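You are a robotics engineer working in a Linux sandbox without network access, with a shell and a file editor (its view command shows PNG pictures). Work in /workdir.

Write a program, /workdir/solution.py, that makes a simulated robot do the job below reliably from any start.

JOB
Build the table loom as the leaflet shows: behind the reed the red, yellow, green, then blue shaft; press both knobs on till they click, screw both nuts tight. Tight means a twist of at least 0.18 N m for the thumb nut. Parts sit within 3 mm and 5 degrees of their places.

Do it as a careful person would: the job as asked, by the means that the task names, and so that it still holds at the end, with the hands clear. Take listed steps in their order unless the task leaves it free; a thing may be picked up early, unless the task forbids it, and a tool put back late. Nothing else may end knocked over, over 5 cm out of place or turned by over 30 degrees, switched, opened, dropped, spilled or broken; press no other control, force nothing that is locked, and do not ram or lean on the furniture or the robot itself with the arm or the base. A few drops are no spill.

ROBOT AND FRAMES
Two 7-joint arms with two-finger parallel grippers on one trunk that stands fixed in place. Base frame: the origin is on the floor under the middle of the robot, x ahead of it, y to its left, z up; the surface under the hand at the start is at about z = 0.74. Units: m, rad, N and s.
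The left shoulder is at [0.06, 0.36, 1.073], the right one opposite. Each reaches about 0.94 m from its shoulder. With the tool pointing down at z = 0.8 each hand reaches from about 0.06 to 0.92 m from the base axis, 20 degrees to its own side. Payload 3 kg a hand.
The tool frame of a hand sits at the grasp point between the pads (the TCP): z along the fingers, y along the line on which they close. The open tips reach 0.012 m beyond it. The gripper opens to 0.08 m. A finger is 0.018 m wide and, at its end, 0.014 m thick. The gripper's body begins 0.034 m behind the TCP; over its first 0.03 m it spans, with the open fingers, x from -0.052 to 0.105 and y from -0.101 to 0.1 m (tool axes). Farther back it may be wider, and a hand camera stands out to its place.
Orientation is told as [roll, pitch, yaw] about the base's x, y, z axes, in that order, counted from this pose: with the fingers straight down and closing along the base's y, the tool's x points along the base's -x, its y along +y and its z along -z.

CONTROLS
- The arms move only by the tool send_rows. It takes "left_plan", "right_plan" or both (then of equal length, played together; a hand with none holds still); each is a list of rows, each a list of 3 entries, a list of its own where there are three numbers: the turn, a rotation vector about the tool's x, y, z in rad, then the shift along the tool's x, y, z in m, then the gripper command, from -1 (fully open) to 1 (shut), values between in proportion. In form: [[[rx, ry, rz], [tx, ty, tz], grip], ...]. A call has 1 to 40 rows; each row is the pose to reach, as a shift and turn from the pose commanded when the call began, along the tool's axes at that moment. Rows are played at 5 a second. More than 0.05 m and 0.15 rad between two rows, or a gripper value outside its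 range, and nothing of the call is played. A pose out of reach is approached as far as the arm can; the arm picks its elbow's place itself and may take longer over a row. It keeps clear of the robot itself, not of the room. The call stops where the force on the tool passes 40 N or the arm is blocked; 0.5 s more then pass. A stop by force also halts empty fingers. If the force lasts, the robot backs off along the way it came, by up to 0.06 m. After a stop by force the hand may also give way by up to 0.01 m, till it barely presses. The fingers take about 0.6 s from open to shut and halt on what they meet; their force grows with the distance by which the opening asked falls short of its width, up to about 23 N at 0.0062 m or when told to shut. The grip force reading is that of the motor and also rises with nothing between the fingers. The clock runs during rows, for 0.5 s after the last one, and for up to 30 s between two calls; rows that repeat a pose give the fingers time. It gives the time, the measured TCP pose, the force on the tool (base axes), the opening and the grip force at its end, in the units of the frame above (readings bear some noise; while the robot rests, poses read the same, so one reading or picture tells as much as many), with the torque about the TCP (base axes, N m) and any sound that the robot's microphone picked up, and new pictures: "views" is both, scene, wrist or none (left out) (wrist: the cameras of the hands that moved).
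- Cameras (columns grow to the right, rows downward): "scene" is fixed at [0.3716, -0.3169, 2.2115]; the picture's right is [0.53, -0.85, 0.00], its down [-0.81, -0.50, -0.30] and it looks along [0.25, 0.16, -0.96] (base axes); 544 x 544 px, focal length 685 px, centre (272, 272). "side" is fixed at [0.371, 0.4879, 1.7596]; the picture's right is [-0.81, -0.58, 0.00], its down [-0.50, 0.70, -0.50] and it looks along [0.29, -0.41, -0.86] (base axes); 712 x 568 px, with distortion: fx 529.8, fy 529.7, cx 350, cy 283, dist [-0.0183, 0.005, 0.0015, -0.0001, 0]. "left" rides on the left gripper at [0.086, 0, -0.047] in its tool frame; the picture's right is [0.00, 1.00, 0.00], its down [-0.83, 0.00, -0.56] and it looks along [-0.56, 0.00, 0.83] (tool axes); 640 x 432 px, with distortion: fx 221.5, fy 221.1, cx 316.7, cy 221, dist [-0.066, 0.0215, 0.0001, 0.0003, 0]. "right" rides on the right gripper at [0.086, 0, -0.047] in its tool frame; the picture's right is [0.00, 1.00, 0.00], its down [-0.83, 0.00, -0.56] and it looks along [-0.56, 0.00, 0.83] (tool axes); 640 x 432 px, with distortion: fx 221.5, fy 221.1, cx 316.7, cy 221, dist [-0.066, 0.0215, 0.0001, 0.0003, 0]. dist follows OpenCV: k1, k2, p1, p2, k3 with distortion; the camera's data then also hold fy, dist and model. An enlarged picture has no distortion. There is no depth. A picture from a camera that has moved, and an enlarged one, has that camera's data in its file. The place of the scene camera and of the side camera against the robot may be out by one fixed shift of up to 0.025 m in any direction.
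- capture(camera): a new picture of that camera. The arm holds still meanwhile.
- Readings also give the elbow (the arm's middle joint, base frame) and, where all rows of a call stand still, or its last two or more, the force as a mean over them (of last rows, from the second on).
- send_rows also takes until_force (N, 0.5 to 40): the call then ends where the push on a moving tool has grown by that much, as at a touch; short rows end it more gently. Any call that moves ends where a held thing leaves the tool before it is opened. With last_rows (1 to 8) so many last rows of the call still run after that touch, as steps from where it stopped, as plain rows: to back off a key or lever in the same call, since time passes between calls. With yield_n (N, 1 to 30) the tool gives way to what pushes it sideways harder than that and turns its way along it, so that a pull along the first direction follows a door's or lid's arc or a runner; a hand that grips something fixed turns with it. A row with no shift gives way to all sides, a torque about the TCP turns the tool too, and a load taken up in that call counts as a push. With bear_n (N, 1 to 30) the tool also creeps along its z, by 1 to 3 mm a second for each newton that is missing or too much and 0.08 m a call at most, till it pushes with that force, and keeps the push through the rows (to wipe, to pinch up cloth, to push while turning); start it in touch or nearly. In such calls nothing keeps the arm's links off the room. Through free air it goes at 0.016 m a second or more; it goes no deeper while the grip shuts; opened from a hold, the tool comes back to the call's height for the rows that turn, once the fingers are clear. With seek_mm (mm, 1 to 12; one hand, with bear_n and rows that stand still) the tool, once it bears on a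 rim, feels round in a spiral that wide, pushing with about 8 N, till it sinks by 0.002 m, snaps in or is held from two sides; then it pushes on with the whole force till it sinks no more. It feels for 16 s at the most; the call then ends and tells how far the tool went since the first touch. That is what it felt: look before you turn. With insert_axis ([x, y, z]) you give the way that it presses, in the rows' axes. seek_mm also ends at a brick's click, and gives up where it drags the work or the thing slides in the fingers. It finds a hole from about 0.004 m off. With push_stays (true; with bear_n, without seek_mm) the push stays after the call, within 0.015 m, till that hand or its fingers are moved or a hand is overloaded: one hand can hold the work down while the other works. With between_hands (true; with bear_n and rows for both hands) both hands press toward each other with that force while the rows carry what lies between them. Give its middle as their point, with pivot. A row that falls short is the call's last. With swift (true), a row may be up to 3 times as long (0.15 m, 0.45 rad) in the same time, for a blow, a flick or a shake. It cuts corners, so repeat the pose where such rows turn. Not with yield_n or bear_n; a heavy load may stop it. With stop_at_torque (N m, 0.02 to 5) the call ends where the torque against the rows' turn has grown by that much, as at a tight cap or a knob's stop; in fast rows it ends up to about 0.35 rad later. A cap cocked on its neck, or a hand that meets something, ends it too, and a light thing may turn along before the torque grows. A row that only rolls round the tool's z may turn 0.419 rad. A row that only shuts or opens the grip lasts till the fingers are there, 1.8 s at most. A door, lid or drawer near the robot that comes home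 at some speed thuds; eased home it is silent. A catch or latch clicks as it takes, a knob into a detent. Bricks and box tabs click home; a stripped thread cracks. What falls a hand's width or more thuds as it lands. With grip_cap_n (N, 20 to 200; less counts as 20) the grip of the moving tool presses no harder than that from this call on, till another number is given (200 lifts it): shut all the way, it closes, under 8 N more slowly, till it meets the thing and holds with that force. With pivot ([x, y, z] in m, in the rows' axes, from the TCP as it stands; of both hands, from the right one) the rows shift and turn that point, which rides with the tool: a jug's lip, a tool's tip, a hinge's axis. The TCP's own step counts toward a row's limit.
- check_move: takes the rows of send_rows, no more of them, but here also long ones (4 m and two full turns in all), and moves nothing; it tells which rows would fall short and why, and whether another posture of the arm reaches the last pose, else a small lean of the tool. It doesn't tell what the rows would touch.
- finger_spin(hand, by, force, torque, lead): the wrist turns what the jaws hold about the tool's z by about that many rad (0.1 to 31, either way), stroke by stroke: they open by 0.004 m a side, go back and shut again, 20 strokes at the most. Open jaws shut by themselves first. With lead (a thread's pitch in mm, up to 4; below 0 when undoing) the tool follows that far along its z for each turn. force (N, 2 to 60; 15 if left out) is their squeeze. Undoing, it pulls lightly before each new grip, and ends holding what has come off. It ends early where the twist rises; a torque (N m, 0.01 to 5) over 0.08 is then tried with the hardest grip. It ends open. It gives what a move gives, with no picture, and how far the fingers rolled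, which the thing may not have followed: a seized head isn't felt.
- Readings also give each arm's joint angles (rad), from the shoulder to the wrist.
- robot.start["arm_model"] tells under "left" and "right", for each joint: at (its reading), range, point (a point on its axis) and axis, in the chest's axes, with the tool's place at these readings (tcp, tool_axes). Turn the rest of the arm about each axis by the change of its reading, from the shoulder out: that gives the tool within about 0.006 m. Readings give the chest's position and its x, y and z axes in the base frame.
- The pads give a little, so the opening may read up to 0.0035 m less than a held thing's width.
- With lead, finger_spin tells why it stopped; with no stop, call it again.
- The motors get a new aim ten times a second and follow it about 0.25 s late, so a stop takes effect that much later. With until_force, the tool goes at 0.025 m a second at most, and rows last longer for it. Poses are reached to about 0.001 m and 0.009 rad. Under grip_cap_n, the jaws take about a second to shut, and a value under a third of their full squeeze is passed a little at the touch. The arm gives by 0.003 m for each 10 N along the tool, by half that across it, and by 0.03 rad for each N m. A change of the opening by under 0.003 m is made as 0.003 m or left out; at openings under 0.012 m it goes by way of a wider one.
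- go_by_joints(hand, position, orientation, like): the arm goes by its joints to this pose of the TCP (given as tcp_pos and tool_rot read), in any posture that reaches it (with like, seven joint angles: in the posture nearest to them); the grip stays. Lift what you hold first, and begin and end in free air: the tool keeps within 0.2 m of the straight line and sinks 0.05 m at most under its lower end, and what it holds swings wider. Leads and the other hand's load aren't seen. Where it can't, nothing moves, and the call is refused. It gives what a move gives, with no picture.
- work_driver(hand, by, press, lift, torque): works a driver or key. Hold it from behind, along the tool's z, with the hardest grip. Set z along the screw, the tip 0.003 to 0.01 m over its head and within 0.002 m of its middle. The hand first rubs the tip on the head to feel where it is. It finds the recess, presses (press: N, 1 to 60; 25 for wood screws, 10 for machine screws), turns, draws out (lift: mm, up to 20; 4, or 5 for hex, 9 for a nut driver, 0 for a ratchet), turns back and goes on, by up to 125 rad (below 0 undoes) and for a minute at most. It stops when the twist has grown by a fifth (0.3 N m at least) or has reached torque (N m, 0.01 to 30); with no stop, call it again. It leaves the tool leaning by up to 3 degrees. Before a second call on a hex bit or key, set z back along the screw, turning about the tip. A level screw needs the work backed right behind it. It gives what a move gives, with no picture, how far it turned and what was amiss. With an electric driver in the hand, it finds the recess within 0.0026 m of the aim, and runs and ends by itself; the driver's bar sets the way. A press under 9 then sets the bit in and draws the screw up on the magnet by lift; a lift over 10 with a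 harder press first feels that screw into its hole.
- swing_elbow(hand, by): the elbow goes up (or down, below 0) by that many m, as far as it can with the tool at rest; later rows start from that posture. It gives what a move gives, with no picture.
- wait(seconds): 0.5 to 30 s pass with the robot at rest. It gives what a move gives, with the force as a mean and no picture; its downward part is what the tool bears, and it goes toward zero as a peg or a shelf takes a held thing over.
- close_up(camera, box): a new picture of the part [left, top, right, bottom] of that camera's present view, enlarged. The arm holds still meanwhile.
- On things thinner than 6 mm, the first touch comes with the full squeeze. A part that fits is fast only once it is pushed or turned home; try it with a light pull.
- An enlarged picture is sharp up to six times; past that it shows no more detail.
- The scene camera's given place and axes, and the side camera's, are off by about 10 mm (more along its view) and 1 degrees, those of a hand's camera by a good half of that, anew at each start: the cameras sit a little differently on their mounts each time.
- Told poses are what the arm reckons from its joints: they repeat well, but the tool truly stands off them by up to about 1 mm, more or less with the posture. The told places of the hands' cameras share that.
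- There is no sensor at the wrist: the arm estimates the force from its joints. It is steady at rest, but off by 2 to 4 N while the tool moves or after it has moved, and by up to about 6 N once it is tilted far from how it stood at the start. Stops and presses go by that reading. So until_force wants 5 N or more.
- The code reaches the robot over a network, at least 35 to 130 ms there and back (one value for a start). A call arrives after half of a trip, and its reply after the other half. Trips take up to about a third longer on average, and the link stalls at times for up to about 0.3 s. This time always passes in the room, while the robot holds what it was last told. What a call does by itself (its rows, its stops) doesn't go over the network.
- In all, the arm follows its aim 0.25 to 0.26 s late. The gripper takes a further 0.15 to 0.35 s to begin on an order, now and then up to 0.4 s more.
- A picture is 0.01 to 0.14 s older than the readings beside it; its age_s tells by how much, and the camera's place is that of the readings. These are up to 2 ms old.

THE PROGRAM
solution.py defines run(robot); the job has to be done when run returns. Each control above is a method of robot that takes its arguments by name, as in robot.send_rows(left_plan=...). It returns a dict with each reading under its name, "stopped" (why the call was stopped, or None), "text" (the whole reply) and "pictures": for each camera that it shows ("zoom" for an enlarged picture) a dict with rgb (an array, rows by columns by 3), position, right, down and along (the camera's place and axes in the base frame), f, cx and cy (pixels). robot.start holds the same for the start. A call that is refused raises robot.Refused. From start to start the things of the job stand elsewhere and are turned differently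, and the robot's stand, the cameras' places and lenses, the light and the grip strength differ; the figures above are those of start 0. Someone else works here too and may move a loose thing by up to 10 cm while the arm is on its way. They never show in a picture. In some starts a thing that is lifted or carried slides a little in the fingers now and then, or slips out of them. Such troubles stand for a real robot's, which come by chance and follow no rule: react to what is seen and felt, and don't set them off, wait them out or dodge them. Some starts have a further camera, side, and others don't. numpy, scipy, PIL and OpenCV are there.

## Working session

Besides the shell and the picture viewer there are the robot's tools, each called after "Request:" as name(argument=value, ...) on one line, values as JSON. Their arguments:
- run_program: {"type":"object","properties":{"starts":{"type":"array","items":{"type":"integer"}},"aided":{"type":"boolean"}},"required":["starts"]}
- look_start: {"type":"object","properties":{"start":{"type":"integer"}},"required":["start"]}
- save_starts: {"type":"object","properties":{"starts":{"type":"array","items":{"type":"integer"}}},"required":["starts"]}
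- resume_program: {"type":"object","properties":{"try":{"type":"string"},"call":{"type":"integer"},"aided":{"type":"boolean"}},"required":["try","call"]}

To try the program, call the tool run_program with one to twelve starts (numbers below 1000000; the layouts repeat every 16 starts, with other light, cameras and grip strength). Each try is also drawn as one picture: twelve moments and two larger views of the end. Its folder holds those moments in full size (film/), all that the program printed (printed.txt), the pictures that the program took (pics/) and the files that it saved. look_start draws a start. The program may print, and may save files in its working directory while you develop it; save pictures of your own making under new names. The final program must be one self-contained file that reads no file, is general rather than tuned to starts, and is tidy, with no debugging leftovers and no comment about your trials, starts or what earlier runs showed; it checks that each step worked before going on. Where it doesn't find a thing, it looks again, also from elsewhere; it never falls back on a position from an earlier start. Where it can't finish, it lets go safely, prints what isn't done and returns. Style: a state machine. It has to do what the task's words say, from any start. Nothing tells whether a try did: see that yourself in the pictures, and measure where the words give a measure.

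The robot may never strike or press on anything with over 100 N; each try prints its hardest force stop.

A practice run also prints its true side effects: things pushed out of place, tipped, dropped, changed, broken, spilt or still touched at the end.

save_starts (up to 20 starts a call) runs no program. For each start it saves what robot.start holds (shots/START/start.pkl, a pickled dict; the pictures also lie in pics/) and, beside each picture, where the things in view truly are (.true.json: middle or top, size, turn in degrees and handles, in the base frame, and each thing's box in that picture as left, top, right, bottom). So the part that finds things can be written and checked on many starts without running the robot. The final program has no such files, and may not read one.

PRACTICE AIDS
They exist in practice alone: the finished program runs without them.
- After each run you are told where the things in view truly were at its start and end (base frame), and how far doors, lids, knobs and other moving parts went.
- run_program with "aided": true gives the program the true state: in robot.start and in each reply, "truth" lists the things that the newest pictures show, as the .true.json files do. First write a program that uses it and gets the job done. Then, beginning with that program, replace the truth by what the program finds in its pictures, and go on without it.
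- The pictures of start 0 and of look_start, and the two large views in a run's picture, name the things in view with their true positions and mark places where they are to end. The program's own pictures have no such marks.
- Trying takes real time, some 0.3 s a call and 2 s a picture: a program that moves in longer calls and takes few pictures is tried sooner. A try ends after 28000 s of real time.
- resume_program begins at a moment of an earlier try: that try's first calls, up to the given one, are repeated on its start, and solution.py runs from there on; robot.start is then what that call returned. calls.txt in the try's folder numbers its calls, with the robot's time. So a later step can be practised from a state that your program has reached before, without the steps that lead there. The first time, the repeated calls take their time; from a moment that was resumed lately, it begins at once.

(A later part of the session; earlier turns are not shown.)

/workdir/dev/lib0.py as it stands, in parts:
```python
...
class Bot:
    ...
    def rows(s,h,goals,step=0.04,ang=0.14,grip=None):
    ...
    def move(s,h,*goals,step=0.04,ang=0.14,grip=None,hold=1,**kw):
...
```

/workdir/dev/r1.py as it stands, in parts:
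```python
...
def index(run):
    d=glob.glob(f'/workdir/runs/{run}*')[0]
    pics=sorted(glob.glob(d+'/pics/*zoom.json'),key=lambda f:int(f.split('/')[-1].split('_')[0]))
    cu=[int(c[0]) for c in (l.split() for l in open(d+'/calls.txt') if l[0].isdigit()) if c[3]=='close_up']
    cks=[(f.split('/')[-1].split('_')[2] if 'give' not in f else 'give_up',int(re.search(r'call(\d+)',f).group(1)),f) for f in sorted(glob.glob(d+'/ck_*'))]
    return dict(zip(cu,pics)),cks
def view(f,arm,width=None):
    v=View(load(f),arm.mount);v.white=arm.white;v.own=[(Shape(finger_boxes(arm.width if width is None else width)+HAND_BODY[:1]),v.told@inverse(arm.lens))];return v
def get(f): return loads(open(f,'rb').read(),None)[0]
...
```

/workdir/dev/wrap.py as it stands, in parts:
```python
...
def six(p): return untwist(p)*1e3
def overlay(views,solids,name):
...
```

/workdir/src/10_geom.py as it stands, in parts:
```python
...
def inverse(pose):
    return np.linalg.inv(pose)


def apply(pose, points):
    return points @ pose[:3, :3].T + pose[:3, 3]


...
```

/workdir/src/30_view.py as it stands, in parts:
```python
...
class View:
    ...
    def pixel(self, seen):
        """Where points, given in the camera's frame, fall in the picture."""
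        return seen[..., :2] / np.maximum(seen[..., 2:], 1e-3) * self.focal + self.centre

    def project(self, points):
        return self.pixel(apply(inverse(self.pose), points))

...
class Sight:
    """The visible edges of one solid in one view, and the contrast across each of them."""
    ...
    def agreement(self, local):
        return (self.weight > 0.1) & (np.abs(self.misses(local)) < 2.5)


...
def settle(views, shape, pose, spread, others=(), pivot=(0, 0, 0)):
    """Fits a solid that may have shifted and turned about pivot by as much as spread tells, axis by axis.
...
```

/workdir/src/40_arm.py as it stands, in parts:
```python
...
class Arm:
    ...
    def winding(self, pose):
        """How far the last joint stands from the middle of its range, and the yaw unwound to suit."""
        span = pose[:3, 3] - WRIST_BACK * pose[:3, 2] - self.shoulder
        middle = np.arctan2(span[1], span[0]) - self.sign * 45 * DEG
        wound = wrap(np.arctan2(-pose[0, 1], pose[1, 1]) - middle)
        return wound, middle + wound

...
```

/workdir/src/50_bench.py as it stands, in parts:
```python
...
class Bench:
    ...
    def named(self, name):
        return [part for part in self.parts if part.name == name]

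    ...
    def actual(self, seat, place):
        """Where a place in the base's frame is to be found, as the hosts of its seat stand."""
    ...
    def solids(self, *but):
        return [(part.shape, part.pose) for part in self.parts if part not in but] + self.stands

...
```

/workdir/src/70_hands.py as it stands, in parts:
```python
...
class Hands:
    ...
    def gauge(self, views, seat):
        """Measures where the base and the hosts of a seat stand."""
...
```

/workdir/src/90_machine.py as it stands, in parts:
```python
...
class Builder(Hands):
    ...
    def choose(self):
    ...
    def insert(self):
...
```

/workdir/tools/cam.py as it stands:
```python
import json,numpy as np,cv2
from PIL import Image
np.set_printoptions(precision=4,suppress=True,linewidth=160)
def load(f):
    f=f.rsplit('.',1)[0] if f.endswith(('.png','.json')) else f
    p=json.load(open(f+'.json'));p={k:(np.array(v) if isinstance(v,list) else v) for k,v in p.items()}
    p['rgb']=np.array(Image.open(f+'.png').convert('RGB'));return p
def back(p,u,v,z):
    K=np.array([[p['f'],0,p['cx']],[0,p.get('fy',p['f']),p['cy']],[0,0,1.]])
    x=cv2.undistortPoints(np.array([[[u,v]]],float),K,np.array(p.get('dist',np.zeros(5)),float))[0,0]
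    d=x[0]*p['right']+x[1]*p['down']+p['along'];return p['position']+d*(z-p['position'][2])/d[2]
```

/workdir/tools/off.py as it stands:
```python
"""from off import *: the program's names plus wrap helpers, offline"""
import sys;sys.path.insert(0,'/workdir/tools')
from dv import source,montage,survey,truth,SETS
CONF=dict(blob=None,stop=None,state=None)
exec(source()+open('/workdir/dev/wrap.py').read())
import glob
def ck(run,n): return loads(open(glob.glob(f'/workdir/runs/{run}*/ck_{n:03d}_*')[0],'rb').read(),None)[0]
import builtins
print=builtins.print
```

```bash
cd /workdir && n=$(grep -n "front beam" runs/044_start1008/log.txt | head -1 | cut -d: -f1); sed -n "$((n-25)),$((n+110))p" runs/044_start1008/log.txt | cut -c1-170
```

```text
[50] sight c288 t409 warp knob l
   sight 1.00 [ 0.8  0.4 -0.3 -0.   0.  -0. ]
[51] take c290 t414 
   take 33.00 False [ 0.4  0.3  0.4 -3.3  4.9  1.5] [-1.2  0.4  2.4]
[52] carry c293 t421 
   carry 33.00
[53] brace c295 t427 
   base 0.88 [ 0.9 -0.2 -0.4 -0.4 -0.2  3.6]
   host 0.95 [ 0.1  0.1 -0.1  0.  -0.1 -0.6]
   brace
   braced [ 0.1 -0.2 -0.2 -2.  -0.7 -0. ] [ 2.2 -0.8  1.5]
[54] align c300 t434 
   held 0.98 [-1.6  0.1  1.   0.   1.5  0. ]
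   stub 1.00 [-0.8 -0.5 -0.2 -0.   0.  -0. ]
[55] press c303 t436 
   over [-0.3  0.3 22.6  1.  -1.4 -0.5]
   push [-0.4  0.6  3.3  2.  -1.4 -0.5] 5.76 -277.34
   push [-0.3  1.2  3.4  4.   0.7 -0.5] 8.91 -277.33
   push [-0.3  1.1  3.3  2.5 -0.3  0.8] 12.59 -277.23
   push [-0.2  1.3  3.3  4.5 -0.3  0.8] 15.47 -277.13
   push [-0.2  1.3  3.2  6.5 -0.3  0.8] 18.81 -277.03
   TEXT send_rows ['heard: snap']
   push [-0.   0.9  2.2 -0.5  1.6  0.8] 21.11 -275.94
[56] release c315 t453 
[57] choose c317 t456 
[58] sight c317 t456 front beam l
   sight 0.94 [-0.7 -1.1  0.2  0.  -0.  -1.4]
[59] take c321 t462 
   take 16.00 False [-0.1 -0.2 -0.5  0.3  0.5  5.2] [-1.4 -0.4  2.2]
[60] carry c324 t469 
   carry 16.00
[61] aim c326 t475 
   held 0.90 [ 9.7 -0.2 -0.   0.  -4.3 -0.2]
   base 0.88 [0.1 0.4 0.5 0.8 2.9 2. ]
   host 0.87 [-0.  -0.2  0.   0.6  0.1  1.8]
   host 0.95 [ 0.  -0.4  0.  -2.5 -0.  -0.6]
   aim
   goal [ 0.1 -0.   0.  -0.   0.   0.1]
   held 0.98 [ 0.   0.1 -0.1 -0.   0.6  1.1]
[62] insert c342 t482 
   over [ 0.1 -0.3 13.4  1.1  2.8  4. ]
   held 0.99 [ 1.5 -0.1 -0.2  0.   0.3 -0.5]
   sink [ 2.1  0.3  5.4  2.1 -2.   1.7] [5.2 5.7] [-0.6  0.7  5.8]
   held 0.90 [ 0.   0.1 -0.1  0.   0.2 -0.3]
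   sink [ 2.6  0.5  5.3  2.2 -0.7  1.5] [5.2 5.4] [-3.8  2.5 13.7]
[63] aim c353 t489 
   held 0.99 [ 0.  -0.2  0.2  0.  -0.9  1.3]
   base 0.90 [ 0.1 -0.1  0.  -0.   0.3  0.6]
   host 0.90 [-0.  -0.3  0.  -5.   0.3 -1.3]
   host 0.94 [-0.  -0.3  0.  -2.5  0.2 -0.1]
   aim
   goal [ 0.   0.  -0.   0.   0.   0.1]
   held 1.00 [-0.   0.2 -0.  -0.   0.7 -0. ]
[64] insert c369 t496 
   over [-0.2  0.2 13.5 -5.8  1.4 -1.3]
   held 0.92 [ 5.7 -0.2  0.1  0.   0.3 -0.8]
   sink [ 6.1  0.3  5.6 -2.8 -0.3 -1.5] [5.5 5.6] [-2.2 -2.   5. ]
   held 0.89 [ 0.   0.2 -0.2 -0.  -0.   0. ]
   sink [ 6.2  0.6  5.4  1.1 -0.3 -0.8] [5.4 5.4] [-4.9 -0.7 13.9]
[65] insert c380 t503 
   over [ 1.3 -0.5 13.7  0.1 -3.3  1. ]
   held 0.91 [-0.5 -0.2 -0.1  0.   3.3  0. ]
   sink [ 0.8 -0.1  5.5  1.1  1.   4.2] [5.6 5.4] [ 0.7 -0.8  5.3]
   held 0.95 [-0.  -0.   0.1 -0.   0.8  0.6]
   sink [ 0.9 -0.1  5.6 -0.8  0.8  4.4] [5.7 5.5] [ 0.4 -0.3  3.2]
[66] insert c390 t509 
   over [-0.5 -0.  12.4 -0.9 -1.2 -1.6]
   held 0.93 [ 0.1  0.1 -0.3  0.  -1.4 -0.2]
   sink [-0.5  0.4  5.4  1.1 -0.6  0.6] [5.3 5.5] [-1.4  0.1  4.9]
   held 0.97 [-0.8  0.  -0.1  0.   2.3  1.5]
   sink [-1.1  0.5  5.3  1.1  1.6  0.1] [5.5 5.1] [-5.1  2.1 13.6]
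[67] insert c401 t515 
   over [-0.   0.6 13.5  1.1 -0.3  1.1]
   held 0.99 [-0.1  0.2  0.1 -0.1  1.8 -1.6]
   sink [ 0.   0.7 12.9  3.  -0.6 -0.2] [12.8 13. ] [-1.8  0.5  0.9]
[68] aim c408 t520 
   held 0.99 [-0.  -0.5  0.   0.   0.3 -0.9]
   base 0.90 [ 0.3  0.   0.1 -0.2  0.1 -0.2]
   host 0.90 [-0.  -0.2  0.1 -4.6  0.3 -1.3]
   host 0.94 [-0.1 -0.3 -0.  -2.2  0.2 -0.1]
   aim
   goal [ 0.  -0.  -0.   0.  -0.  -0.4]
   held 0.99 [-0.   0.1 -0.1 -0.  -0.1  0.7]
[69] insert c424 t527 
   over [-0.2 -0.4 13.3 -1.1 -0.2 -0.5]
   held 0.95 [-2.3  0.   0.5 -0.   1.8  0.1]
   sink [-2.6  0.2  5.3  0.8  0.6  0. ] [5.4 5.2] [0.7 0.9 5.1]
   held 0.97 [-0.  -0.1 -0.   0.   0.7 -0.2]
   sink [-2.3  0.   5.3  3.8  0.2  0.3] [5.3 5.3] [-1.2  0.6  2.9]
[70] insert c434 t533 
   over [ 1.2  0.5 13.5  2.8  0.3  0.1]
   held 0.99 [-0.   0.1  0.  -0.1  1.4  0.1]
   sink [ 1.5  0.5 12.8  2.8  1.6  0.3] [13.1 12.6] [-1.  -1.6  1.5]
[71] insert c440 t537 
   over [ 0.9 -0.6 13.8  3.7  1.6  0.5]
   held 0.93 [ 0.  -0.2 -0.1  0.  -0.5 -0.1]
   sink [ 0.9 -0.   5.2  3.8  0.2  0.4] [5.2 5.2] [-0.2  0.5  6.1]
   held 0.91 [ 0.  -0.   0.   0.  -0.2 -0.1]
   sink [1.4 0.  5.2 3.8 0.  0.3] [5.2 5.2] [-3.8  2.6 15. ]
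[72] insert c451 t543 
   over [-1.2  0.5 13.4 -5.1 -2.   0.7]
   held 0.96 [-0.   0.1  0.5 -0.   1.  -0.3]
   sink [-1.6  0.5 12.6 -6.1 -1.   0.2] [12.5 12.7] [-1.   0.4  1.7]
[73] aim c458 t547 
   held 0.97 [-0.1 -0.2 -0.7  0.   3.   0.7]
   base 0.89 [-0.5 -0.1  0.1 -0.4  0.2  0.3]
   host 0.88 [ 0.  -0.2 -0.  -2.4  0.2  0.2]
   host 0.96 [ 0.  -0.3 -0.  -2.2 -0.2  0.1]
   aim
   goal [-0.   0.  -0.   0.   0.  -0.1]
   held 0.99 [ 0.   0.   0.2 -0.  -0.7  0.2]
[74] insert c474 t554 
   over [-1.3 -0.5 13.3  0.4 -0.5 -0.2]
   held 0.93 [-0.   0.4 -0.2 -0.   0.7 -0.2]
   sink [-1.2 -0.1  5.1  2.3  0.2 -0.1] [5.1 5.1] [-0.1  1.4  5.2]
   held 0.93 [-0.   0.   0.  -0.   0.7 -0.1]
   sink [-1.2  0.   5.1  2.3  0.9 -0.1] [5.2 5. ] [-2.8  1.3 13.8]
[75] insert c485 t562 
   over [ 1.8 -0.1 13.3 -1.6  2.9  1.1]
   held 0.99 [ 0.  -0.5  0.2  0.1 -1.   0.5]
   sink [ 3.  -0.1  5.1  0.4 -0.  -0. ] [5.1 5.1] [-1.6 -0.9  6.2]
   held 1.00 [ 0.  -0.  -0.1 -0.  -0.   0.1]
   sink [ 3.  -0.1  5.   1.4 -0.1  0.2] [5. 5.] [-3.  -0.3 14. ]
[76] insert c496 t568 
   over [-2.1  0.3 13.7  3.4 -0.1 -4.4]
   held 0.99 [-0.1  0.2  0.1 -0.1 16.2 -0.3]
   sink [-1.8  0.1  5.2  2.3  1.1 -3.7] [5.3 5. ] [-5.2 -0.8  6.2]
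   held 1.00 [ 0.1  0.   0.  -0.  -2.2  0.6]
   sink [-1.7  0.2  5.2  2.3  0.9 -3.2] [5.3 5. ] [-8.1  0.3 13.8]
[77] insert c507 t574 
   over [ 1.8  0.5 12.9  0.3 -5.1  0.5]
   held 0.99 [-0.1 -0.1 -0.2  0.   2.9 -1.7]
   sink [ 1.8  0.2  5.   0.3  0.9 -1.3] [5.2 4.9] [-4.3 -0.2  2.8]
   held 0.95 [0.  0.  0.1 0.  0.6 0. ]
   sink [ 1.6  0.3  5.1  0.3  0.5 -1.2] [5.2 5.1] [-2.1  0.4  1.7]
[78] aim c517 t580 
```

```bash
cd /workdir && cat > dev/t.py <<'E'
import sys;sys.path.insert(0,'/workdir/dev')
from r1 import *
import off,os
os.chdir('/workdir/tmp')
pics,cks=index('044_start1008')
b=get([f for s,c,f in cks if c==326][0]);arm=b.move.arm;part=arm.load
print(six(inverse(arm.held)))
vs=[view(pics[c],arm) for c in sorted(pics) if 326<c<=342][:3]
pose=vs[0].told@inverse(arm.lens)@arm.held
others=b.bench.solids(part);pivot=inverse(arm.held)[:3,3]
for play in (0.0005,0.003,0.009):
    f,m=settle(vs,part.shape,pose,np.array([play,.0003,play,.002,10*play,.003]),others,pivot);print(play,m,six(inverse(pose)@f))
    overlay(vs,[(part.shape,f)],'b%d'%(play*1e4))
a=[np.array(Image.open('ov_b%d.jpg'%k)) for k in (5,90)]
Image.fromarray(np.vstack(a)).save('a.jpg',quality=92)
E
OMP_NUM_THREADS=1 python dev/t.py; grep -n "held" runs/044_start10{08,09,10}/log.txt | awk -F'[][]' '{split($2,a," "); if (a[1]>2.5||a[1]<-2.5) n++; t++} END {print n,t}'
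```

```text
[   0.     0.    19.5    0.  2967.5    0. ]
0.0005 0.7811438278595697 [ 0.1  0.1  0.1 -0.  -1.6  0.7]
0.003 0.7850058343057177 [ 0.5  0.2  0.  -0.  -2.6  0.5]
0.009 0.9376355748373102 [ 9.8  0.2  0.1 -0.  -2.9  0.6]
49 1236
```

View /workdir/tmp/a.jpg

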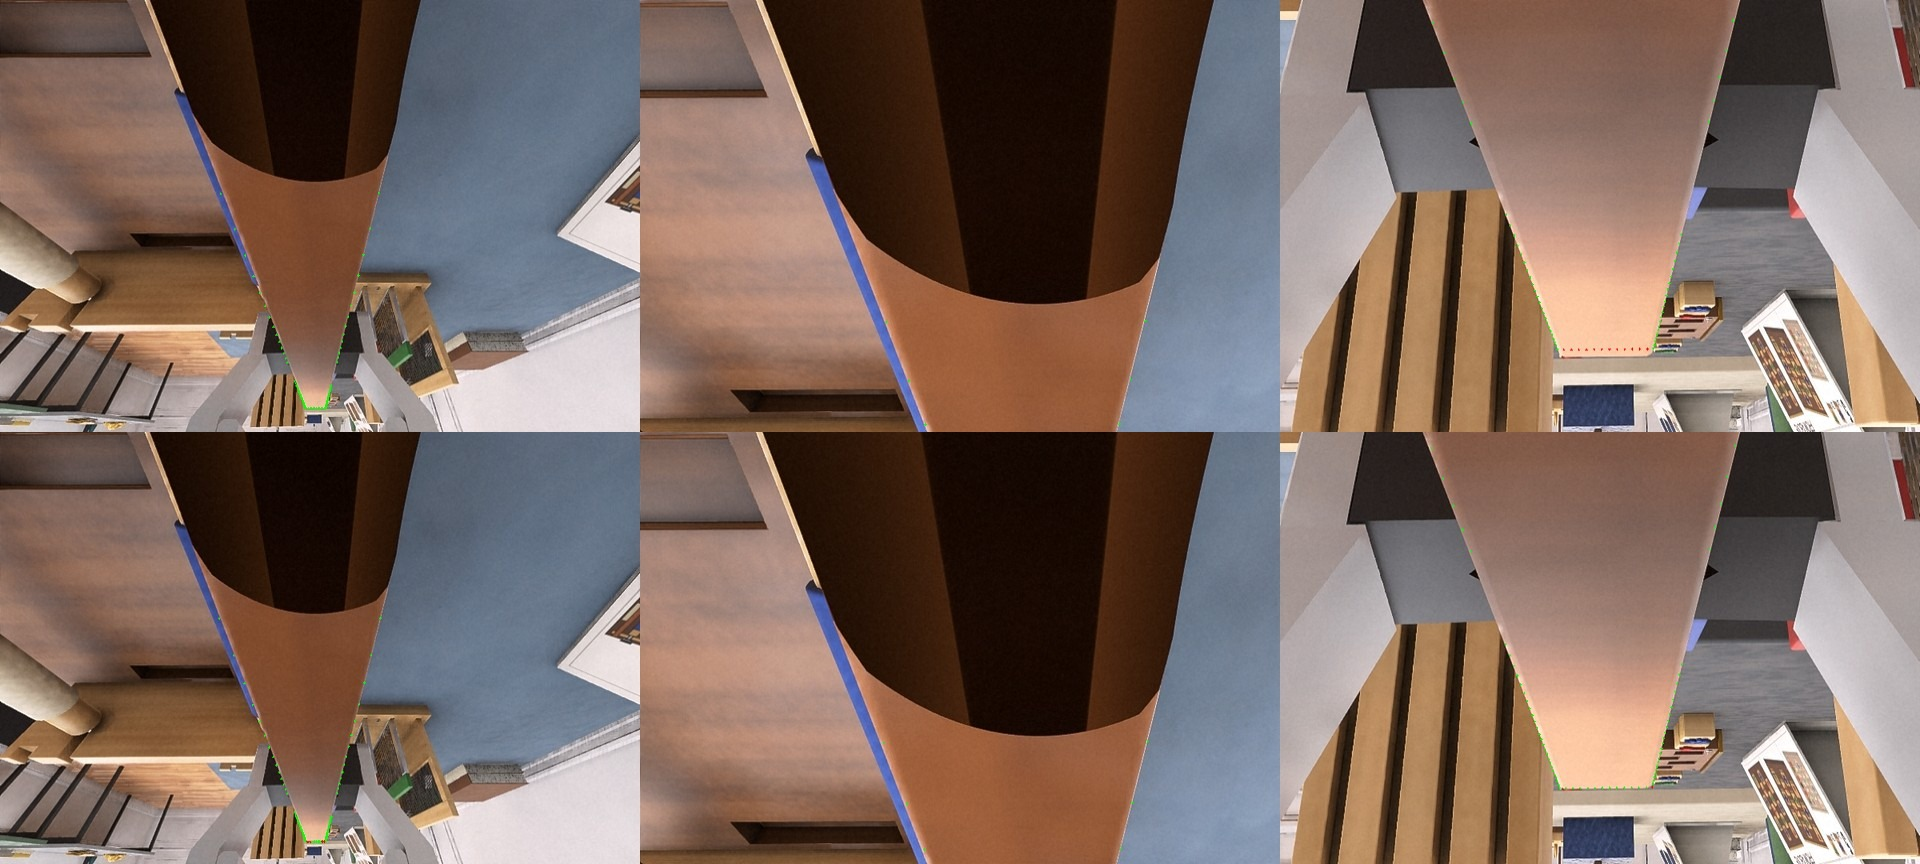

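```bash
cd /workdir && cat > dev/l1.py <<'E'
"""compact story of runs: l1.py runs..."""
import sys,re,glob
for run in sys.argv[1:]:
  for d in sorted(glob.glob('/workdir/runs/'+run+'*')):
    print('==',d[-13:]);line='';st=''
    for l in open(d+'/log.txt'):
        m=re.match(r'\[(\d+)\] (\w+) c(\d+) t(\d+) ?(.*)',l)
        if m:
            st=m[2]
            if st=='sight': print(line[:420]);line='[%s c%s] %s:'%(m[1],m[3],m[5])
            elif st in('insert','press'): line+=' '+st[0].upper()
            elif st in('aim','align','recheck','search','recover'): line+=' '+st[:3]
        elif l.startswith('   held'):
            w=l.replace('[',' ').replace(']',' ').split()
            if len(w)>=8:
                v=list(map(float,w[1:8]))
                if abs(v[1])>1.2 or abs(v[3])>1.5 or abs(v[4])>12 or abs(v[5])>20 or v[0]<.6: line+=' (%.2f x%.1f z%.1f r%.0f p%.0f)'%(v[0],v[1],v[3],v[4],v[5])
        elif l.startswith('Setback'): line+=' !'+l[9:].strip()
    print(line[:420])
E
python dev/l1.py 044_start1009 044_start1010; python dev/l1.py 044_start1008 | head -14
```

```text
== 044_start1009

[3 c46] park knob l:
[8 c60] park knob l: (0.95 x-0.7 z-4.1 r-0 p10)
[13 c72] park base l: sea
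[18 c92] right side l: aim I aim I
[28 c158] left side l: !the side has slipped out of the fingers rec sea
[35 c182] left side l: aim I aim I
[45 c245] cloth roller r: aim I
[53 c285] warp roller r: aim I
[61 c326] warp knob r: ali P
[69 c360] cloth knob r: ali P
[77 c391] back beam l: aim (0.99 x1.5 z-0.6 r0 p-8) I aim (0.97 x7.4 z-0.3 r0 p3) I I I I aim I I I I aim I I I (0.98 x-0.3 z-0.8 r-0 p29) I (0.94 x-0.2 z-1.1 r0 p26) aim I (0.95 x2.5 z-0.0 r0 p1) I I (0.86 x4.7 z-1.5 r-0 p45) I aim I (0.78 x2.0 z-0.2 r-0 p-2) I I (0.85 x4.4 z-0.9 r0 p24) I (0.90 x4.5 z0.2 r-0 p2) aim I (0.87 x-0.5 z-1.7 r-0 p42) I (0.87 x-0.7 z-2.5 r-0 p54) I (0.91 x0.5 z-8.6 r-0 p56) I aim I I I I 
[212 c1840] back beam l: !the beam is not where it was rec sea
[217 c1861] back beam l: aim I
[225 c1900] front beam l: aim I
[233 c1941] left post r: aim I
[241 c1983] right post r: aim (0.91 x-1.2 z-0.2 r1 p32) I (0.98 x-0.3 z-0.3 r0 p-24) (0.96 x-5.3 z-2.6 r0 p48)
[249 c2024] red shaft r: aim I (0.92 x-1.5 z-0.5 r-0 p9)
[257 c2067] yellow shaft r: aim I
[265 c2107] green shaft r: aim I
[273 c2147] blue shaft r: aim I
[281 c2189] castle top l: aim I
[289 c2232] right nut r: !the nut is not where it was rec sea
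[294 c2251] right nut l: aim I
[306 c2285] left nut l: aim I
[317 c2314] reed r: aim (0.95 x-2.5 z-4.6 r32 p2) (0.99 x1.8 z-0.1 r3 p5) I aim I I I
[329 c2390] reed cap l: aim (0.96 x0.3 z-1.8 r-0 p-4) I aim I
== 044_start1010

[3 c48] park base r: sea
[8 c66] park base r: sea
[13 c84] right side l: aim I aim I
[23 c152] left side l: aim I
[31 c195] warp roller r: aim I
[39 c240] cloth roller r: aim I
[47 c279] warp knob r: ali P
[55 c310] cloth knob r: ali P
[63 c341] back beam r: aim I
[71 c382] front beam l: aim I (0.94 x0.7 z-0.4 r-0 p-34) aim (0.98 x4.9 z-0.8 r-0 p0) I I I I aim I I I I aim I I I I (0.99 x1.3 z-0.1 r0 p-6) aim I I I I aim I I I I aim I (1.00 x0.2 z0.7 r0 p22) I (1.00 x0.5 z-0.1 r-0 p-29) I I aim I I (0.99 x-0.1 z0.8 r-0 p34) I (1.00 x1.9 z0.7 r0 p41) I (1.00 x0.7 z0.4 r-0 p33) aim I (0.93 x-0.1 z0.6 r-0 p35) I (0.75 x-0.1 z0.2 r0 p36) I (0.61 x5.7 z-6.3 r-0 p-15) (0.70 x4.5 z-9.
[125 c933] left post r: aim I
[133 c975] right post r: aim I
[141 c1016] red shaft r: aim I (0.91 x-2.2 z1.0 r-0 p4)
[149 c1056] yellow shaft r: aim (0.61 x-3.2 z-11.3 r58 p16) (0.71 x6.9 z10.5 r-13 p-10) I (0.83 x-8.5 z1.8 r4 p35) aim (0.79 x-5.4 z-2.2 r7 p7) I (0.47 x0.4 z0.1 r-2 p-1) I (0.43 x-0.2 z-0.0 r0 p-0) (0.31 x7.2 z1.6 r0 p-46) I (0.44 x8.4 z-0.9 r1 p-133) (0.35 x3.9 z0.3 r-1 p-23) I (0.37 x2.8 z2.6 r-1 p-22) (0.35 x6.4 z0.8 r0 p-44) aim (0.42 x3.7 z-8.2 r7 p-105) !the yellow shaft hangs askew in the fingers rec aim (0.5
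[250 c2100] green shaft r: aim I (1.00 x-4.9 z0.4 r-0 p30)
[258 c2139] blue shaft r: aim I (0.83 x-3.4 z0.6 r0 p6)
[266 c2178] castle top l: aim I
[274 c2218] left nut l: aim I (0.58 x0.1 z0.1 r0 p0) aim (0.62 x1.6 z0.0 r-0 p-0) I
[288 c2261] park nut l:
[293 c2273] right nut r: aim I
[309 c2318] reed r: aim (0.94 x-0.2 z-1.8 r20 p5) (0.89 x-0.6 z0.3 r34 p1) I aim I I I I aim (0.98 x0.3 z-0.0 r-33 p2) I
[324 c2432] reed cap l: aim I aim I I (0.99 x-0.3 z0.3 r-0 p54) I (0.99 x0.5 z0.2 r0 p-43) I aim I I I I aim I I I
== 044_start1008

[3 c46] park base l: sea
[8 c66] left side l: aim I
[16 c106] right side l: aim I aim I
[26 c172] cloth roller r: aim I
[34 c213] warp roller r: aim I
[42 c254] cloth knob l: ali P
[50 c288] warp knob l: ali (0.98 x-1.6 z1.0 r0 p2) P
[58 c317] front beam l: aim (0.90 x9.7 z-0.0 r0 p-4) I (0.99 x1.5 z-0.2 r0 p0) aim I (0.92 x5.7 z0.1 r0 p0) I I I aim I (0.95 x-2.3 z0.5 r-0 p2) I I I aim I I I I aim (0.95 x11.5 z0.3 r0 p-4) I (0.99 x-2.4 z-0.3 r-0 p13) I (0.99 x-6.0 z-0.2 r-0 p-0) I I aim I I I I aim I I (0.96 x-0.1 z0.3 r-0 p-22) I I aim I I I I aim (0.95 x1.5 z0.5 r-0 p-6) I (0.96 x0.4 z-0.3 r-0 p41) I (0.94 x2.2 z-1.0 r-0 p38) I I !the front bea
[132 c1089] front beam l: aim I (0.98 x-10.6 z0.2 r-0 p0) aim I I I I aim I I (0.96 x-2.0 z-0.5 r-0 p-25) I I aim I I I I aim I I I I aim I I (0.94 x1.6 z-0.3 r0 p-33) I I (0.99 x0.7 z-0.2 r-0 p-22) aim I I I I aim I I I I aim I I I I !the front beam does not go in rec aim I aim I I I I aim I I I I (1.00 x0.5 z-0.2 r-0 p-22) aim I I I I aim I I I I (0.91 x0.1 z-0.1 r-0 p-27) aim I I (0.63 x0.4 z-0.4 r0 p-25) I (0.64 
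[267 c2538] front beam l: aim (1.00 x-7.6 z-0.1 r-0 p0) I aim I I I I aim I I (0.94 x2.3 z0.1 r0 p-33) I I (1.00 x-1.6 z-0.2 r0 p-17) aim I I I I aim I I I I aim I I I I aim I I I I (0.98 x-0.0 z0.5 r-0 p37) aim I (0.91 x2.6 z0.5 r0 p-22) I (0.94 x1.4 z-0.4 r-0 p-37) I (0.97 x-1.4 z-0.2 r0 p-34) I aim (0.99 x-1.4 z-0.6 r-0 p1) I I I I !the front beam does not go in rec aim I aim I I I I aim I I I I aim I I I I aim I 
[395 c3936] front beam l: aim (0.97 x-2.9 z0.0 r0 p4) (0.99 x-8.0 z-0.7 r-0 p-5) I aim I (0.99 x-1.6 z-0.4 r-0 p-1) I I I aim (1.00 x1.4 z-0.3 r-0 p1) I I I I aim I I I I aim I I I I aim I I (0.98 x0.4 z-0.5 r-0 p-30) I (0.97 x-0.5 z-0.5 r0 p-41) I aim I I I I aim I (1.00 x-0.4 z0.4 r0 p31) I I I aim I I I I !the front beam does not go in
```

```bash
cd /workdir && n=$(grep -n "^\[125\]" runs/044_start1010/log.txt | cut -d: -f1); sed -n "$((n-50)),$((n))p" runs/044_start1010/log.txt | cut -c1-150; echo; n=$(grep -n "^\[149\]" runs/044_start1010/log.txt | cut -d: -f1); sed -n "$((n)),$((n+45))p" runs/044_start1010/log.txt | cut -c1-150; tail -26 runs/044_start1010/log.txt; ls runs/044_start1010/ov_*exam* | head -12
```

```text
   over [ 1.8 -1.2 13.9  4.4  4.6  4.6]
   held 0.93 [-0.1  0.1  0.6 -0.  35.2 -1.7]
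   sink [ 2.2 -1.3 10.6  5.3 40.9  3.3] [16.   5.1] [2.7 3.3 1.9]
[113] insert c843 t853 
   over [-1.9  1.2 13.8 -8.2  5.9 -8.4]
   held 0.75 [-0.1  0.2  0.2  0.2 36.4  0.4]
   sink [-1.2  1.6 10.5  0.7 40.2 -9.4] [15.8  5.1] [0.8 2.5 1.3]
[114] insert c853 t861 
   over [-2.5 -2.4 14.8  0.4  0.3  9.8]
   held 0.61 [  5.7  -0.1  -6.3  -0.  -15.3  -0.1]
   sink [ 3.8 -2.   3.8  2.4 -8.9 12.3] [2.6 5. ] [1.1 3.  2.6]
   held 0.70 [  4.5  -0.   -9.9  -0.  -76.    0.3]
   sink [  9.   -1.8  -6.1   4.7 -84.9  13.1] [-17.5   5.3] [-0.4  3.   9.1]
[115] insert c868 t872 
Setback: the front beam does not go in
[116] recover c868 t872 
[117] carry c868 t872 
   carry 16.00
[118] aim c870 t875 
   held 0.69 [-0.7 -0.  -2.8 -0.  23.1  0.6]
   base 0.59 [ 0.2 -0.2 -0.1 -1.1 -1.8 -1.5]
   host 0.75 [-0.  -0.1 -0.  -5.   0.1  3.5]
   host 0.54 [-0.1 -0.1 -0.  -5.2 -0.2 -1.1]
   aim
   goal [-0.2 -0.1 -0.  -0.   0.  -0.5]
   held 0.69 [-0.1 -0.  -0.2 -0.   2.5  0.3]
[119] insert c886 t885 
   over [ 0.   0.2 13.3  3.6  6.4 -2.8]
   held 0.69 [-0.  -0.1 -0.  -0.1  0.5 -0. ]
   sink [-0.1  0.2  3.3  3.5  5.9 -2.8] [4.1 2.5] [4.  3.6 1.3]
   held 0.70 [  5.5   0.   -9.4  -0.  -64.9   0.1]
   sink [  5.4   0.2 -10.2   3.5 -58.   -0.8] [-17.9  -2.4] [3.9 2.9 0.1]
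[120] aim c899 t895 
   held 0.76 [-0.1  0.  -0.1  0.   1.3  0.4]
   base 0.52 [-0.3 -0.   0.1  0.2  2.4 -0.9]
   host 0.59 [ 0.  -0.1 -0.  -4.7  0.   2.5]
   host 0.46 [-0.   0.  -0.  -5.  -0.3 -0.7]
   aim
   goal [-0.3 -0.  -0.   0.  -0.  -0.2]
   held 0.69 [ 0.1  0.   0.  -0.  -0.7  0.6]
[121] insert c915 t903 
   over [-0.5  0.2 12.4 -3.2 -0.7  4.9]
   held 0.75 [ 0.3 -0.  -0.8 -0.  -1.9 -0.2]
   sink [-0.2  0.4  3.8 -3.2 -1.6  3.6] [3.6 4. ] [2.  3.2 2. ]
   held 0.77 [-0.3 -0.1 -0.4 -0.1  4.6 -0.5]
   sink [-0.7  0.3 -1.  -3.3  4.   3.1] [-0.4 -1.5] [3.2 3.4 0.4]
[122] release c928 t911 
[123] check c930 t915 
   examine front beam 0.76 [  0.1  -0.3   0.8   1.  -13.9   1.4]
[124] choose c933 t915 
[125] sight c933 t915 left post r

[149] sight c1056 t1047 yellow shaft r
   sight 0.72 [-6.6  0.2 -0.1  0.2 -0.2 -8.7]
[150] take c1060 t1052 
   take 5.80 False [-0.2  0.  -0.4 -1.3  0.3 -2. ] [ 0.5  1.9 -1.6]
[151] carry c1063 t1058 
   carry 5.80
[152] aim c1065 t1064 
   held 0.61 [ -3.2   6.6 -11.3  57.7  16.3  -3. ]
   base 0.83 [-0.2  0.2  0.3  0.8 -0.5 -0.1]
   host 0.84 [ 0.   0.2 -0.3  0.9 -0.8  2.8]
   host 0.89 [-0.2 -0.1 -0.5 -1.3  0.6  1.9]
   aim
   goal [-0.   0.  -0.4 -0.  -0.  -1.1]
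   held 0.71 [  6.9  -0.9  10.5 -12.9  -9.9   1.1]
[153] insert c1081 t1073 
   over [ -0.1   0.4 116.6   1.9   1.4  -0.4]
   held 0.83 [-8.5  0.8  1.8  3.7 35.1  1.1]
   sink [ -9.3   0.5 111.    3.6  43.4  -0.2] [114.6 107.4] [2.2 3.  3.3]
[154] aim c1090 t1082 
   held 0.79 [-5.4  0.  -2.2  7.2  6.7 -6.5]
   base 0.82 [ 0.1  0.1 -0.2 -0.1 -0.5 -0.5]
   host 0.88 [-0.   0.2 -0.6  0.6  0.  -0.2]
   host 0.88 [-0.  -0.3 -0.5 -0.7 -0.   1.5]
   aim
   goal [ 0.1 -0.  -0.5 -0.  -0.  -0.3]
   held 0.74 [ 0.2 -0.2  0.6 -1.6  3.6  0.7]
[155] insert c1106 t1090 
   over [ -0.2   0.1 117.2   5.1   4.2  -1.7]
   held 0.61 [ 0.2 -0.5 -0.5 -4.8 -2.3 -0.3]
   sink [  0.8  -0.9 108.9  -2.7  -5.2  -0.2] [108.4 109.3] [ 0.6 -0.4  4.2]
   held 0.47 [ 0.4 -0.5  0.1 -1.5 -0.7 -3.2]
   sink [-0.5 -1.5 73.2 -3.2 -5.8 -7.3] [72.7 73.7] [ 0.9 -0.4 -1.7]
[156] insert c1120 t1104 
   over [  0.5   0.3 116.8   1.8   3.2   2. ]
   held 0.43 [-0.2  0.1 -0.   0.3 -0.5 -0.8]
   sink [  1.1   0.4 107.8   1.8   3.2   2. ] [108.1 107.5] [ 0.8  1.9 -1.9]
   held 0.31 [  7.2  -0.    1.6   0.2 -46.5  -2.6]
   sink [  0.9   0.1  60.1   2.9 -10.8   4.9] [59.2 61. ] [ 0.2 -1.2  0.2]
[157] insert c1133 t1116 
   over [ -0.7   0.4 117.3  -0.1  -8.8  -0.2]
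   held 0.44 [   8.4    0.3   -0.9    1.  -132.6   -1.5]
   sink [ -0.8   0.1 107.4  -0.1  -8.8  -0.2] [106.7 108.1] [-0.1  0.9 -2.8]
   held 0.35 [  3.9  -0.4   0.3  -1.2 -22.9  -1.7]
   sink [  0.3  -0.3  59.   -5.  -14.9  -0.5] [57.7 60.2] [-0.3 -1.3  0.3]
[158] insert c1146 t1128 
   over [ -0.1   1.3 117.4   2.8   1.2   2. ]
[343] release c2596 t2766 
[344] check c2598 t2770 
   examine reed cap 0.76 [ 0.5 -0.3  0.   1.4 12.   3.2]
[345] choose c2601 t2770 
[346] inspect c2601 t2770 
   base 0.77 [-0.1 -0.1 -1.  -0.6  4.6 -4.7]
   examine left side 0.96 [ 0.1  0.1 -0.2 -3.7 -0.5 -1.9]
   examine right side 0.89 [ 0.2 -0.2 -0.7  4.8 -4.7 -1.1]
   examine right post 0.90 [ 0.5  0.2 -0.4  1.8 -2.2 -2.9]
   examine left post 0.93 [ 0.2 -0.1 -0.8  0.1  0.1 -2.7]
   examine reed 0.80 [ 0.5 -0.3  7.8  0.7  2.4  0.2]
   examine red shaft 0.81 [ 0.8  0.6  0.  -3.2  4.6 -0.9]
   examine yellow shaft 0.75 [ 1.   0.2 -0.3 -6.8  3.3 -0.1]
   examine green shaft 0.70 [-0.8  0.3  0.1  2.3 -2.5  0.9]
   examine blue shaft 0.74 [ 0.1  0.1  0.   2.7 -5.   0.1]
   examine cloth roller 0.92 [ 1.1 -0.   0.   0.  -2.2  1.7]
   examine warp roller 0.94 [ 1.4 -0.1 -0.   0.   2.3  1.1]
   examine back beam 0.99 [ 0.6 -0.   0.2  0.8 -0.1  0.1]
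   examine front beam 0.45 None
   examine castle top 0.93 [-0.7  0.4  0.1  3.3  1.1  6.8]
   examine reed cap 0.86 [-1.6 -0.4  0.8  4.2 -1.8  1.6]
   examine cloth knob 1.00 [-0.   0.1  1.9 -0.  -0.1 -0. ]
   examine warp knob 0.87 [-0.  -0.2  1.8 -0.  -0.  -0. ]
   examine left nut 0.67 [ 0.2  0.3 -0.6 -0.   0.1  0. ]
   examine right nut 0.67 [ 0.3 -0.1 -1.1 -0.1  0.3  0. ]
All steps of the leaflet are done, but the reed looks out of its place.
runs/044_start1010/ov_1016_examine.jpg
runs/044_start1010/ov_1056_examine.jpg
runs/044_start1010/ov_152_examine.jpg
runs/044_start1010/ov_195_examine.jpg
runs/044_start1010/ov_2100_examine.jpg
runs/044_start1010/ov_2139_examine.jpg
runs/044_start1010/ov_2178_examine.jpg
runs/044_start1010/ov_2218_examine.jpg
runs/044_start1010/ov_240_examine.jpg
runs/044_start1010/ov_2432_examine.jpg
runs/044_start1010/ov_2601_examine.jpg
runs/044_start1010/ov_2607_examine.jpg
```

```bash
cd /workdir && sed -n 13,30p runs/044_start1011/calls.txt; cat > dev/t.py <<'E'
import sys;sys.path.insert(0,'/workdir/dev')
from r1 import *
pics,cks=index('044_start1011')
for s,c,f in cks[:5]:
    b=get(f)
    for a in b.arms: print(s,c,a.name,a.point*1e3,np.degrees(a.winding(a.pose)),six(inverse(a.aim)@a.pose),a.told[-700:] if a.name=='left' and s=='recover' else '')
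E
OMP_NUM_THREADS=1 python dev/t.py
```

```text
13 19.4 s close_up
14 22.6 s send_rows
15 22.8 s close_up
16 35.9 s send_rows
17 37.4 s send_rows
18 38.4 s send_rows
19 42.9 s send_rows
20 43.0 s close_up
21 45.7 s send_rows
22 45.8 s close_up
23 49.3 s send_rows
24 49.4 s close_up
25 50.5 s send_rows
26 55.3 s send_rows
27 56.3 s send_rows
28 58.6 s send_rows
29 58.7 s close_up
30 58.9 s close_up
survey 0 left [ 519.   170.6 1029.2] [67.3 -0.1] [ 0.  0.  0. -0. -0. -0.] 
survey 0 right [ 342.6 -670.2 1006.9] [2.7 0. ] [0. 0. 0. 0. 0. 0.] 
recover 26 left [ 722.4  -73.7 1001.7] [-19.5 -98.1] [ 0.  0. -0. -0. -0.  0.] int angles: [0.469, 1.169, 0.478, 0.428, -0.464, 1.6, -1.052]
left_elbow: [0.3281, 0.1819, 1.1292]
left hand out of reach, approached as far as the arm can: row 2 (row 2: the arm is stretched; short by 0.003 m and 0.105 rad)
right_tcp_pos: [0.3603, -0.5003, 1.1005]
right_tool_rot: [0.0, 0.0, -0.003]
right_ft_force: [-3.4, 1.0, -0.1]
right_wrist_torque: [-0.06, -0.36, 0.13]
right_gripper_width: 0.0802
right_finger_force: 0.2
right_joint angles: [-2.529, 1.098, 2.34, 2.59, -0.695, 1.508, 0.23]
right_elbow: [-0.115, -0.555, 1.268]
left joints allow a turn about the tool's z of: [2.618, -3.142]
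chest position: [-0.0, 0.0001, 1.0729]
chest axes: [[1.0, 0.0, 0.0], [0.0, 1.0, 0.0], [0.0, 0.0, 1.0]]
recover 26 right [ 360.3 -500.3 1100.5] [-20.1  -0.2] [-0.3 -0.3 -0.5  0.   0.   3. ] 
survey 28 left [ 360.4  500.6 1099.8] [20.1  0.1] [-0.4  0.6  0.2  2.   5.  -2. ] 
survey 28 right [ 360.4 -500.3 1100.3] [-20.1  -0.2] [-0.4 -0.3 -0.3  0.   0.   3. ] 
recover 52 left [ 722.   -72.5 1001.1] [-18.3 -97. ] [  -16.2   -22.2    13.8   281.5  -288.1 -1337.7] 398, 1.134, 0.625, 0.545, -0.593, 1.567, -0.988]
left_elbow: [0.331, 0.194, 1.146]
left hand out of reach, approached as far as the arm can: row 2 (row 2: the arm is stretched; short by 0.005 m and 0.122 rad)
right_tcp_pos: [0.3592, -0.4996, 1.0988]
right_tool_rot: [-0.002, -0.002, 0.002]
right_ft_force: [-0.4, 1.6, 1.1]
right_wrist_torque: [-0.11, -0.09, 0.0]
right_gripper_width: 0.0802
right_finger_force: 0.1
right_joint angles: [-2.538, 1.098, 2.344, 2.597, -0.695, 1.503, 0.223]
right_elbow: [-0.1158, -0.553, 1.2678]
left joints allow a turn about the tool's z of: [2.618, -3.142]
chest position: [-0.0001, -0.0, 1.0729]
chest axes: [[1.0, 0.0, 0.0001], [0.0, 1.0, 0.0], [-0.0001, 0.0, 1.0]]
recover 52 right [ 359.2 -499.6 1098.8] [-19.9   0.1] [ 0.8  0.4  1.2  2.  -2.  -2. ] 
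survey 53 left [ 360.7  500.3 1098.8] [19.9 -0. ] [-0.7  0.3  1.2  2.  -2.   0. ] 
survey 53 right [ 359.6 -499.4 1098.7] [-20.    0.1] [ 0.4  0.6  1.3  2.  -0.  -2. ] 
```

```bash
cd /workdir && cat > dev/t.py <<'E'
import sys;sys.path.insert(0,'/workdir/dev')
from r1 import *
import off,os
os.chdir('/workdir/tmp')
pics,cks=index('044_start1010')
b=get([f for s,c,f in cks if s=='inspect'][0]);B=b.bench
fs=[pics[c] for c in sorted(pics) if c>2601]
arm=b.arms[1]
vs=[view(f,arm,.08) for f in fs]
off.note=lambda *a:None
b.gauge(vs,b.steps[0][0])
part=B.named('reed')[0];goal=B.actual(part.seat,part.place);rows=[]
for play in (0.001,0.008):
    f,m=settle(vs,part.shape,goal,np.array([play,.001,play,.012,.02,.006]),B.solids(part));print(play,m,six(inverse(goal)@f))
    overlay(vs,[(part.shape,f)]+B.solids(part)[:0],'r');
    t=[]
    for v in vs:
        img=np.ascontiguousarray(v.rgb.astype(np.uint8));img=cv2.resize(img,None,fx=3,fy=3,interpolation=cv2.INTER_CUBIC)
        S=Sight(v,part.shape,f,.002,B.solids(part));L=inverse(v.pose)@f;S.choose(L,.0003)
        for p,o in zip(v.pixel(apply(L,S.points)),S.agreement(L)): cv2.circle(img,tuple(int(round(3*a+1)) for a in p),2,(0,255,0) if o else (255,0,0),-1)
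        c=np.clip((3*v.project(apply(f,np.array([0,0,.1])))).astype(int),(400,250),(1500,1000));t.append(img[c[1]-250:c[1]+250,c[0]-400:c[0]+400])
    rows.append(np.hstack(t))
Image.fromarray(np.vstack(rows)).save('a.jpg',quality=92)
E
OMP_NUM_THREADS=1 python dev/t.py
```

```text
0.001 0.5908025776215583 [-0.5 -0.8  0.4 10.5 -3.7 -0.5]
0.008 0.7964262922782387 [ 0.5 -0.3  7.8  0.7  2.4  0.2]
```

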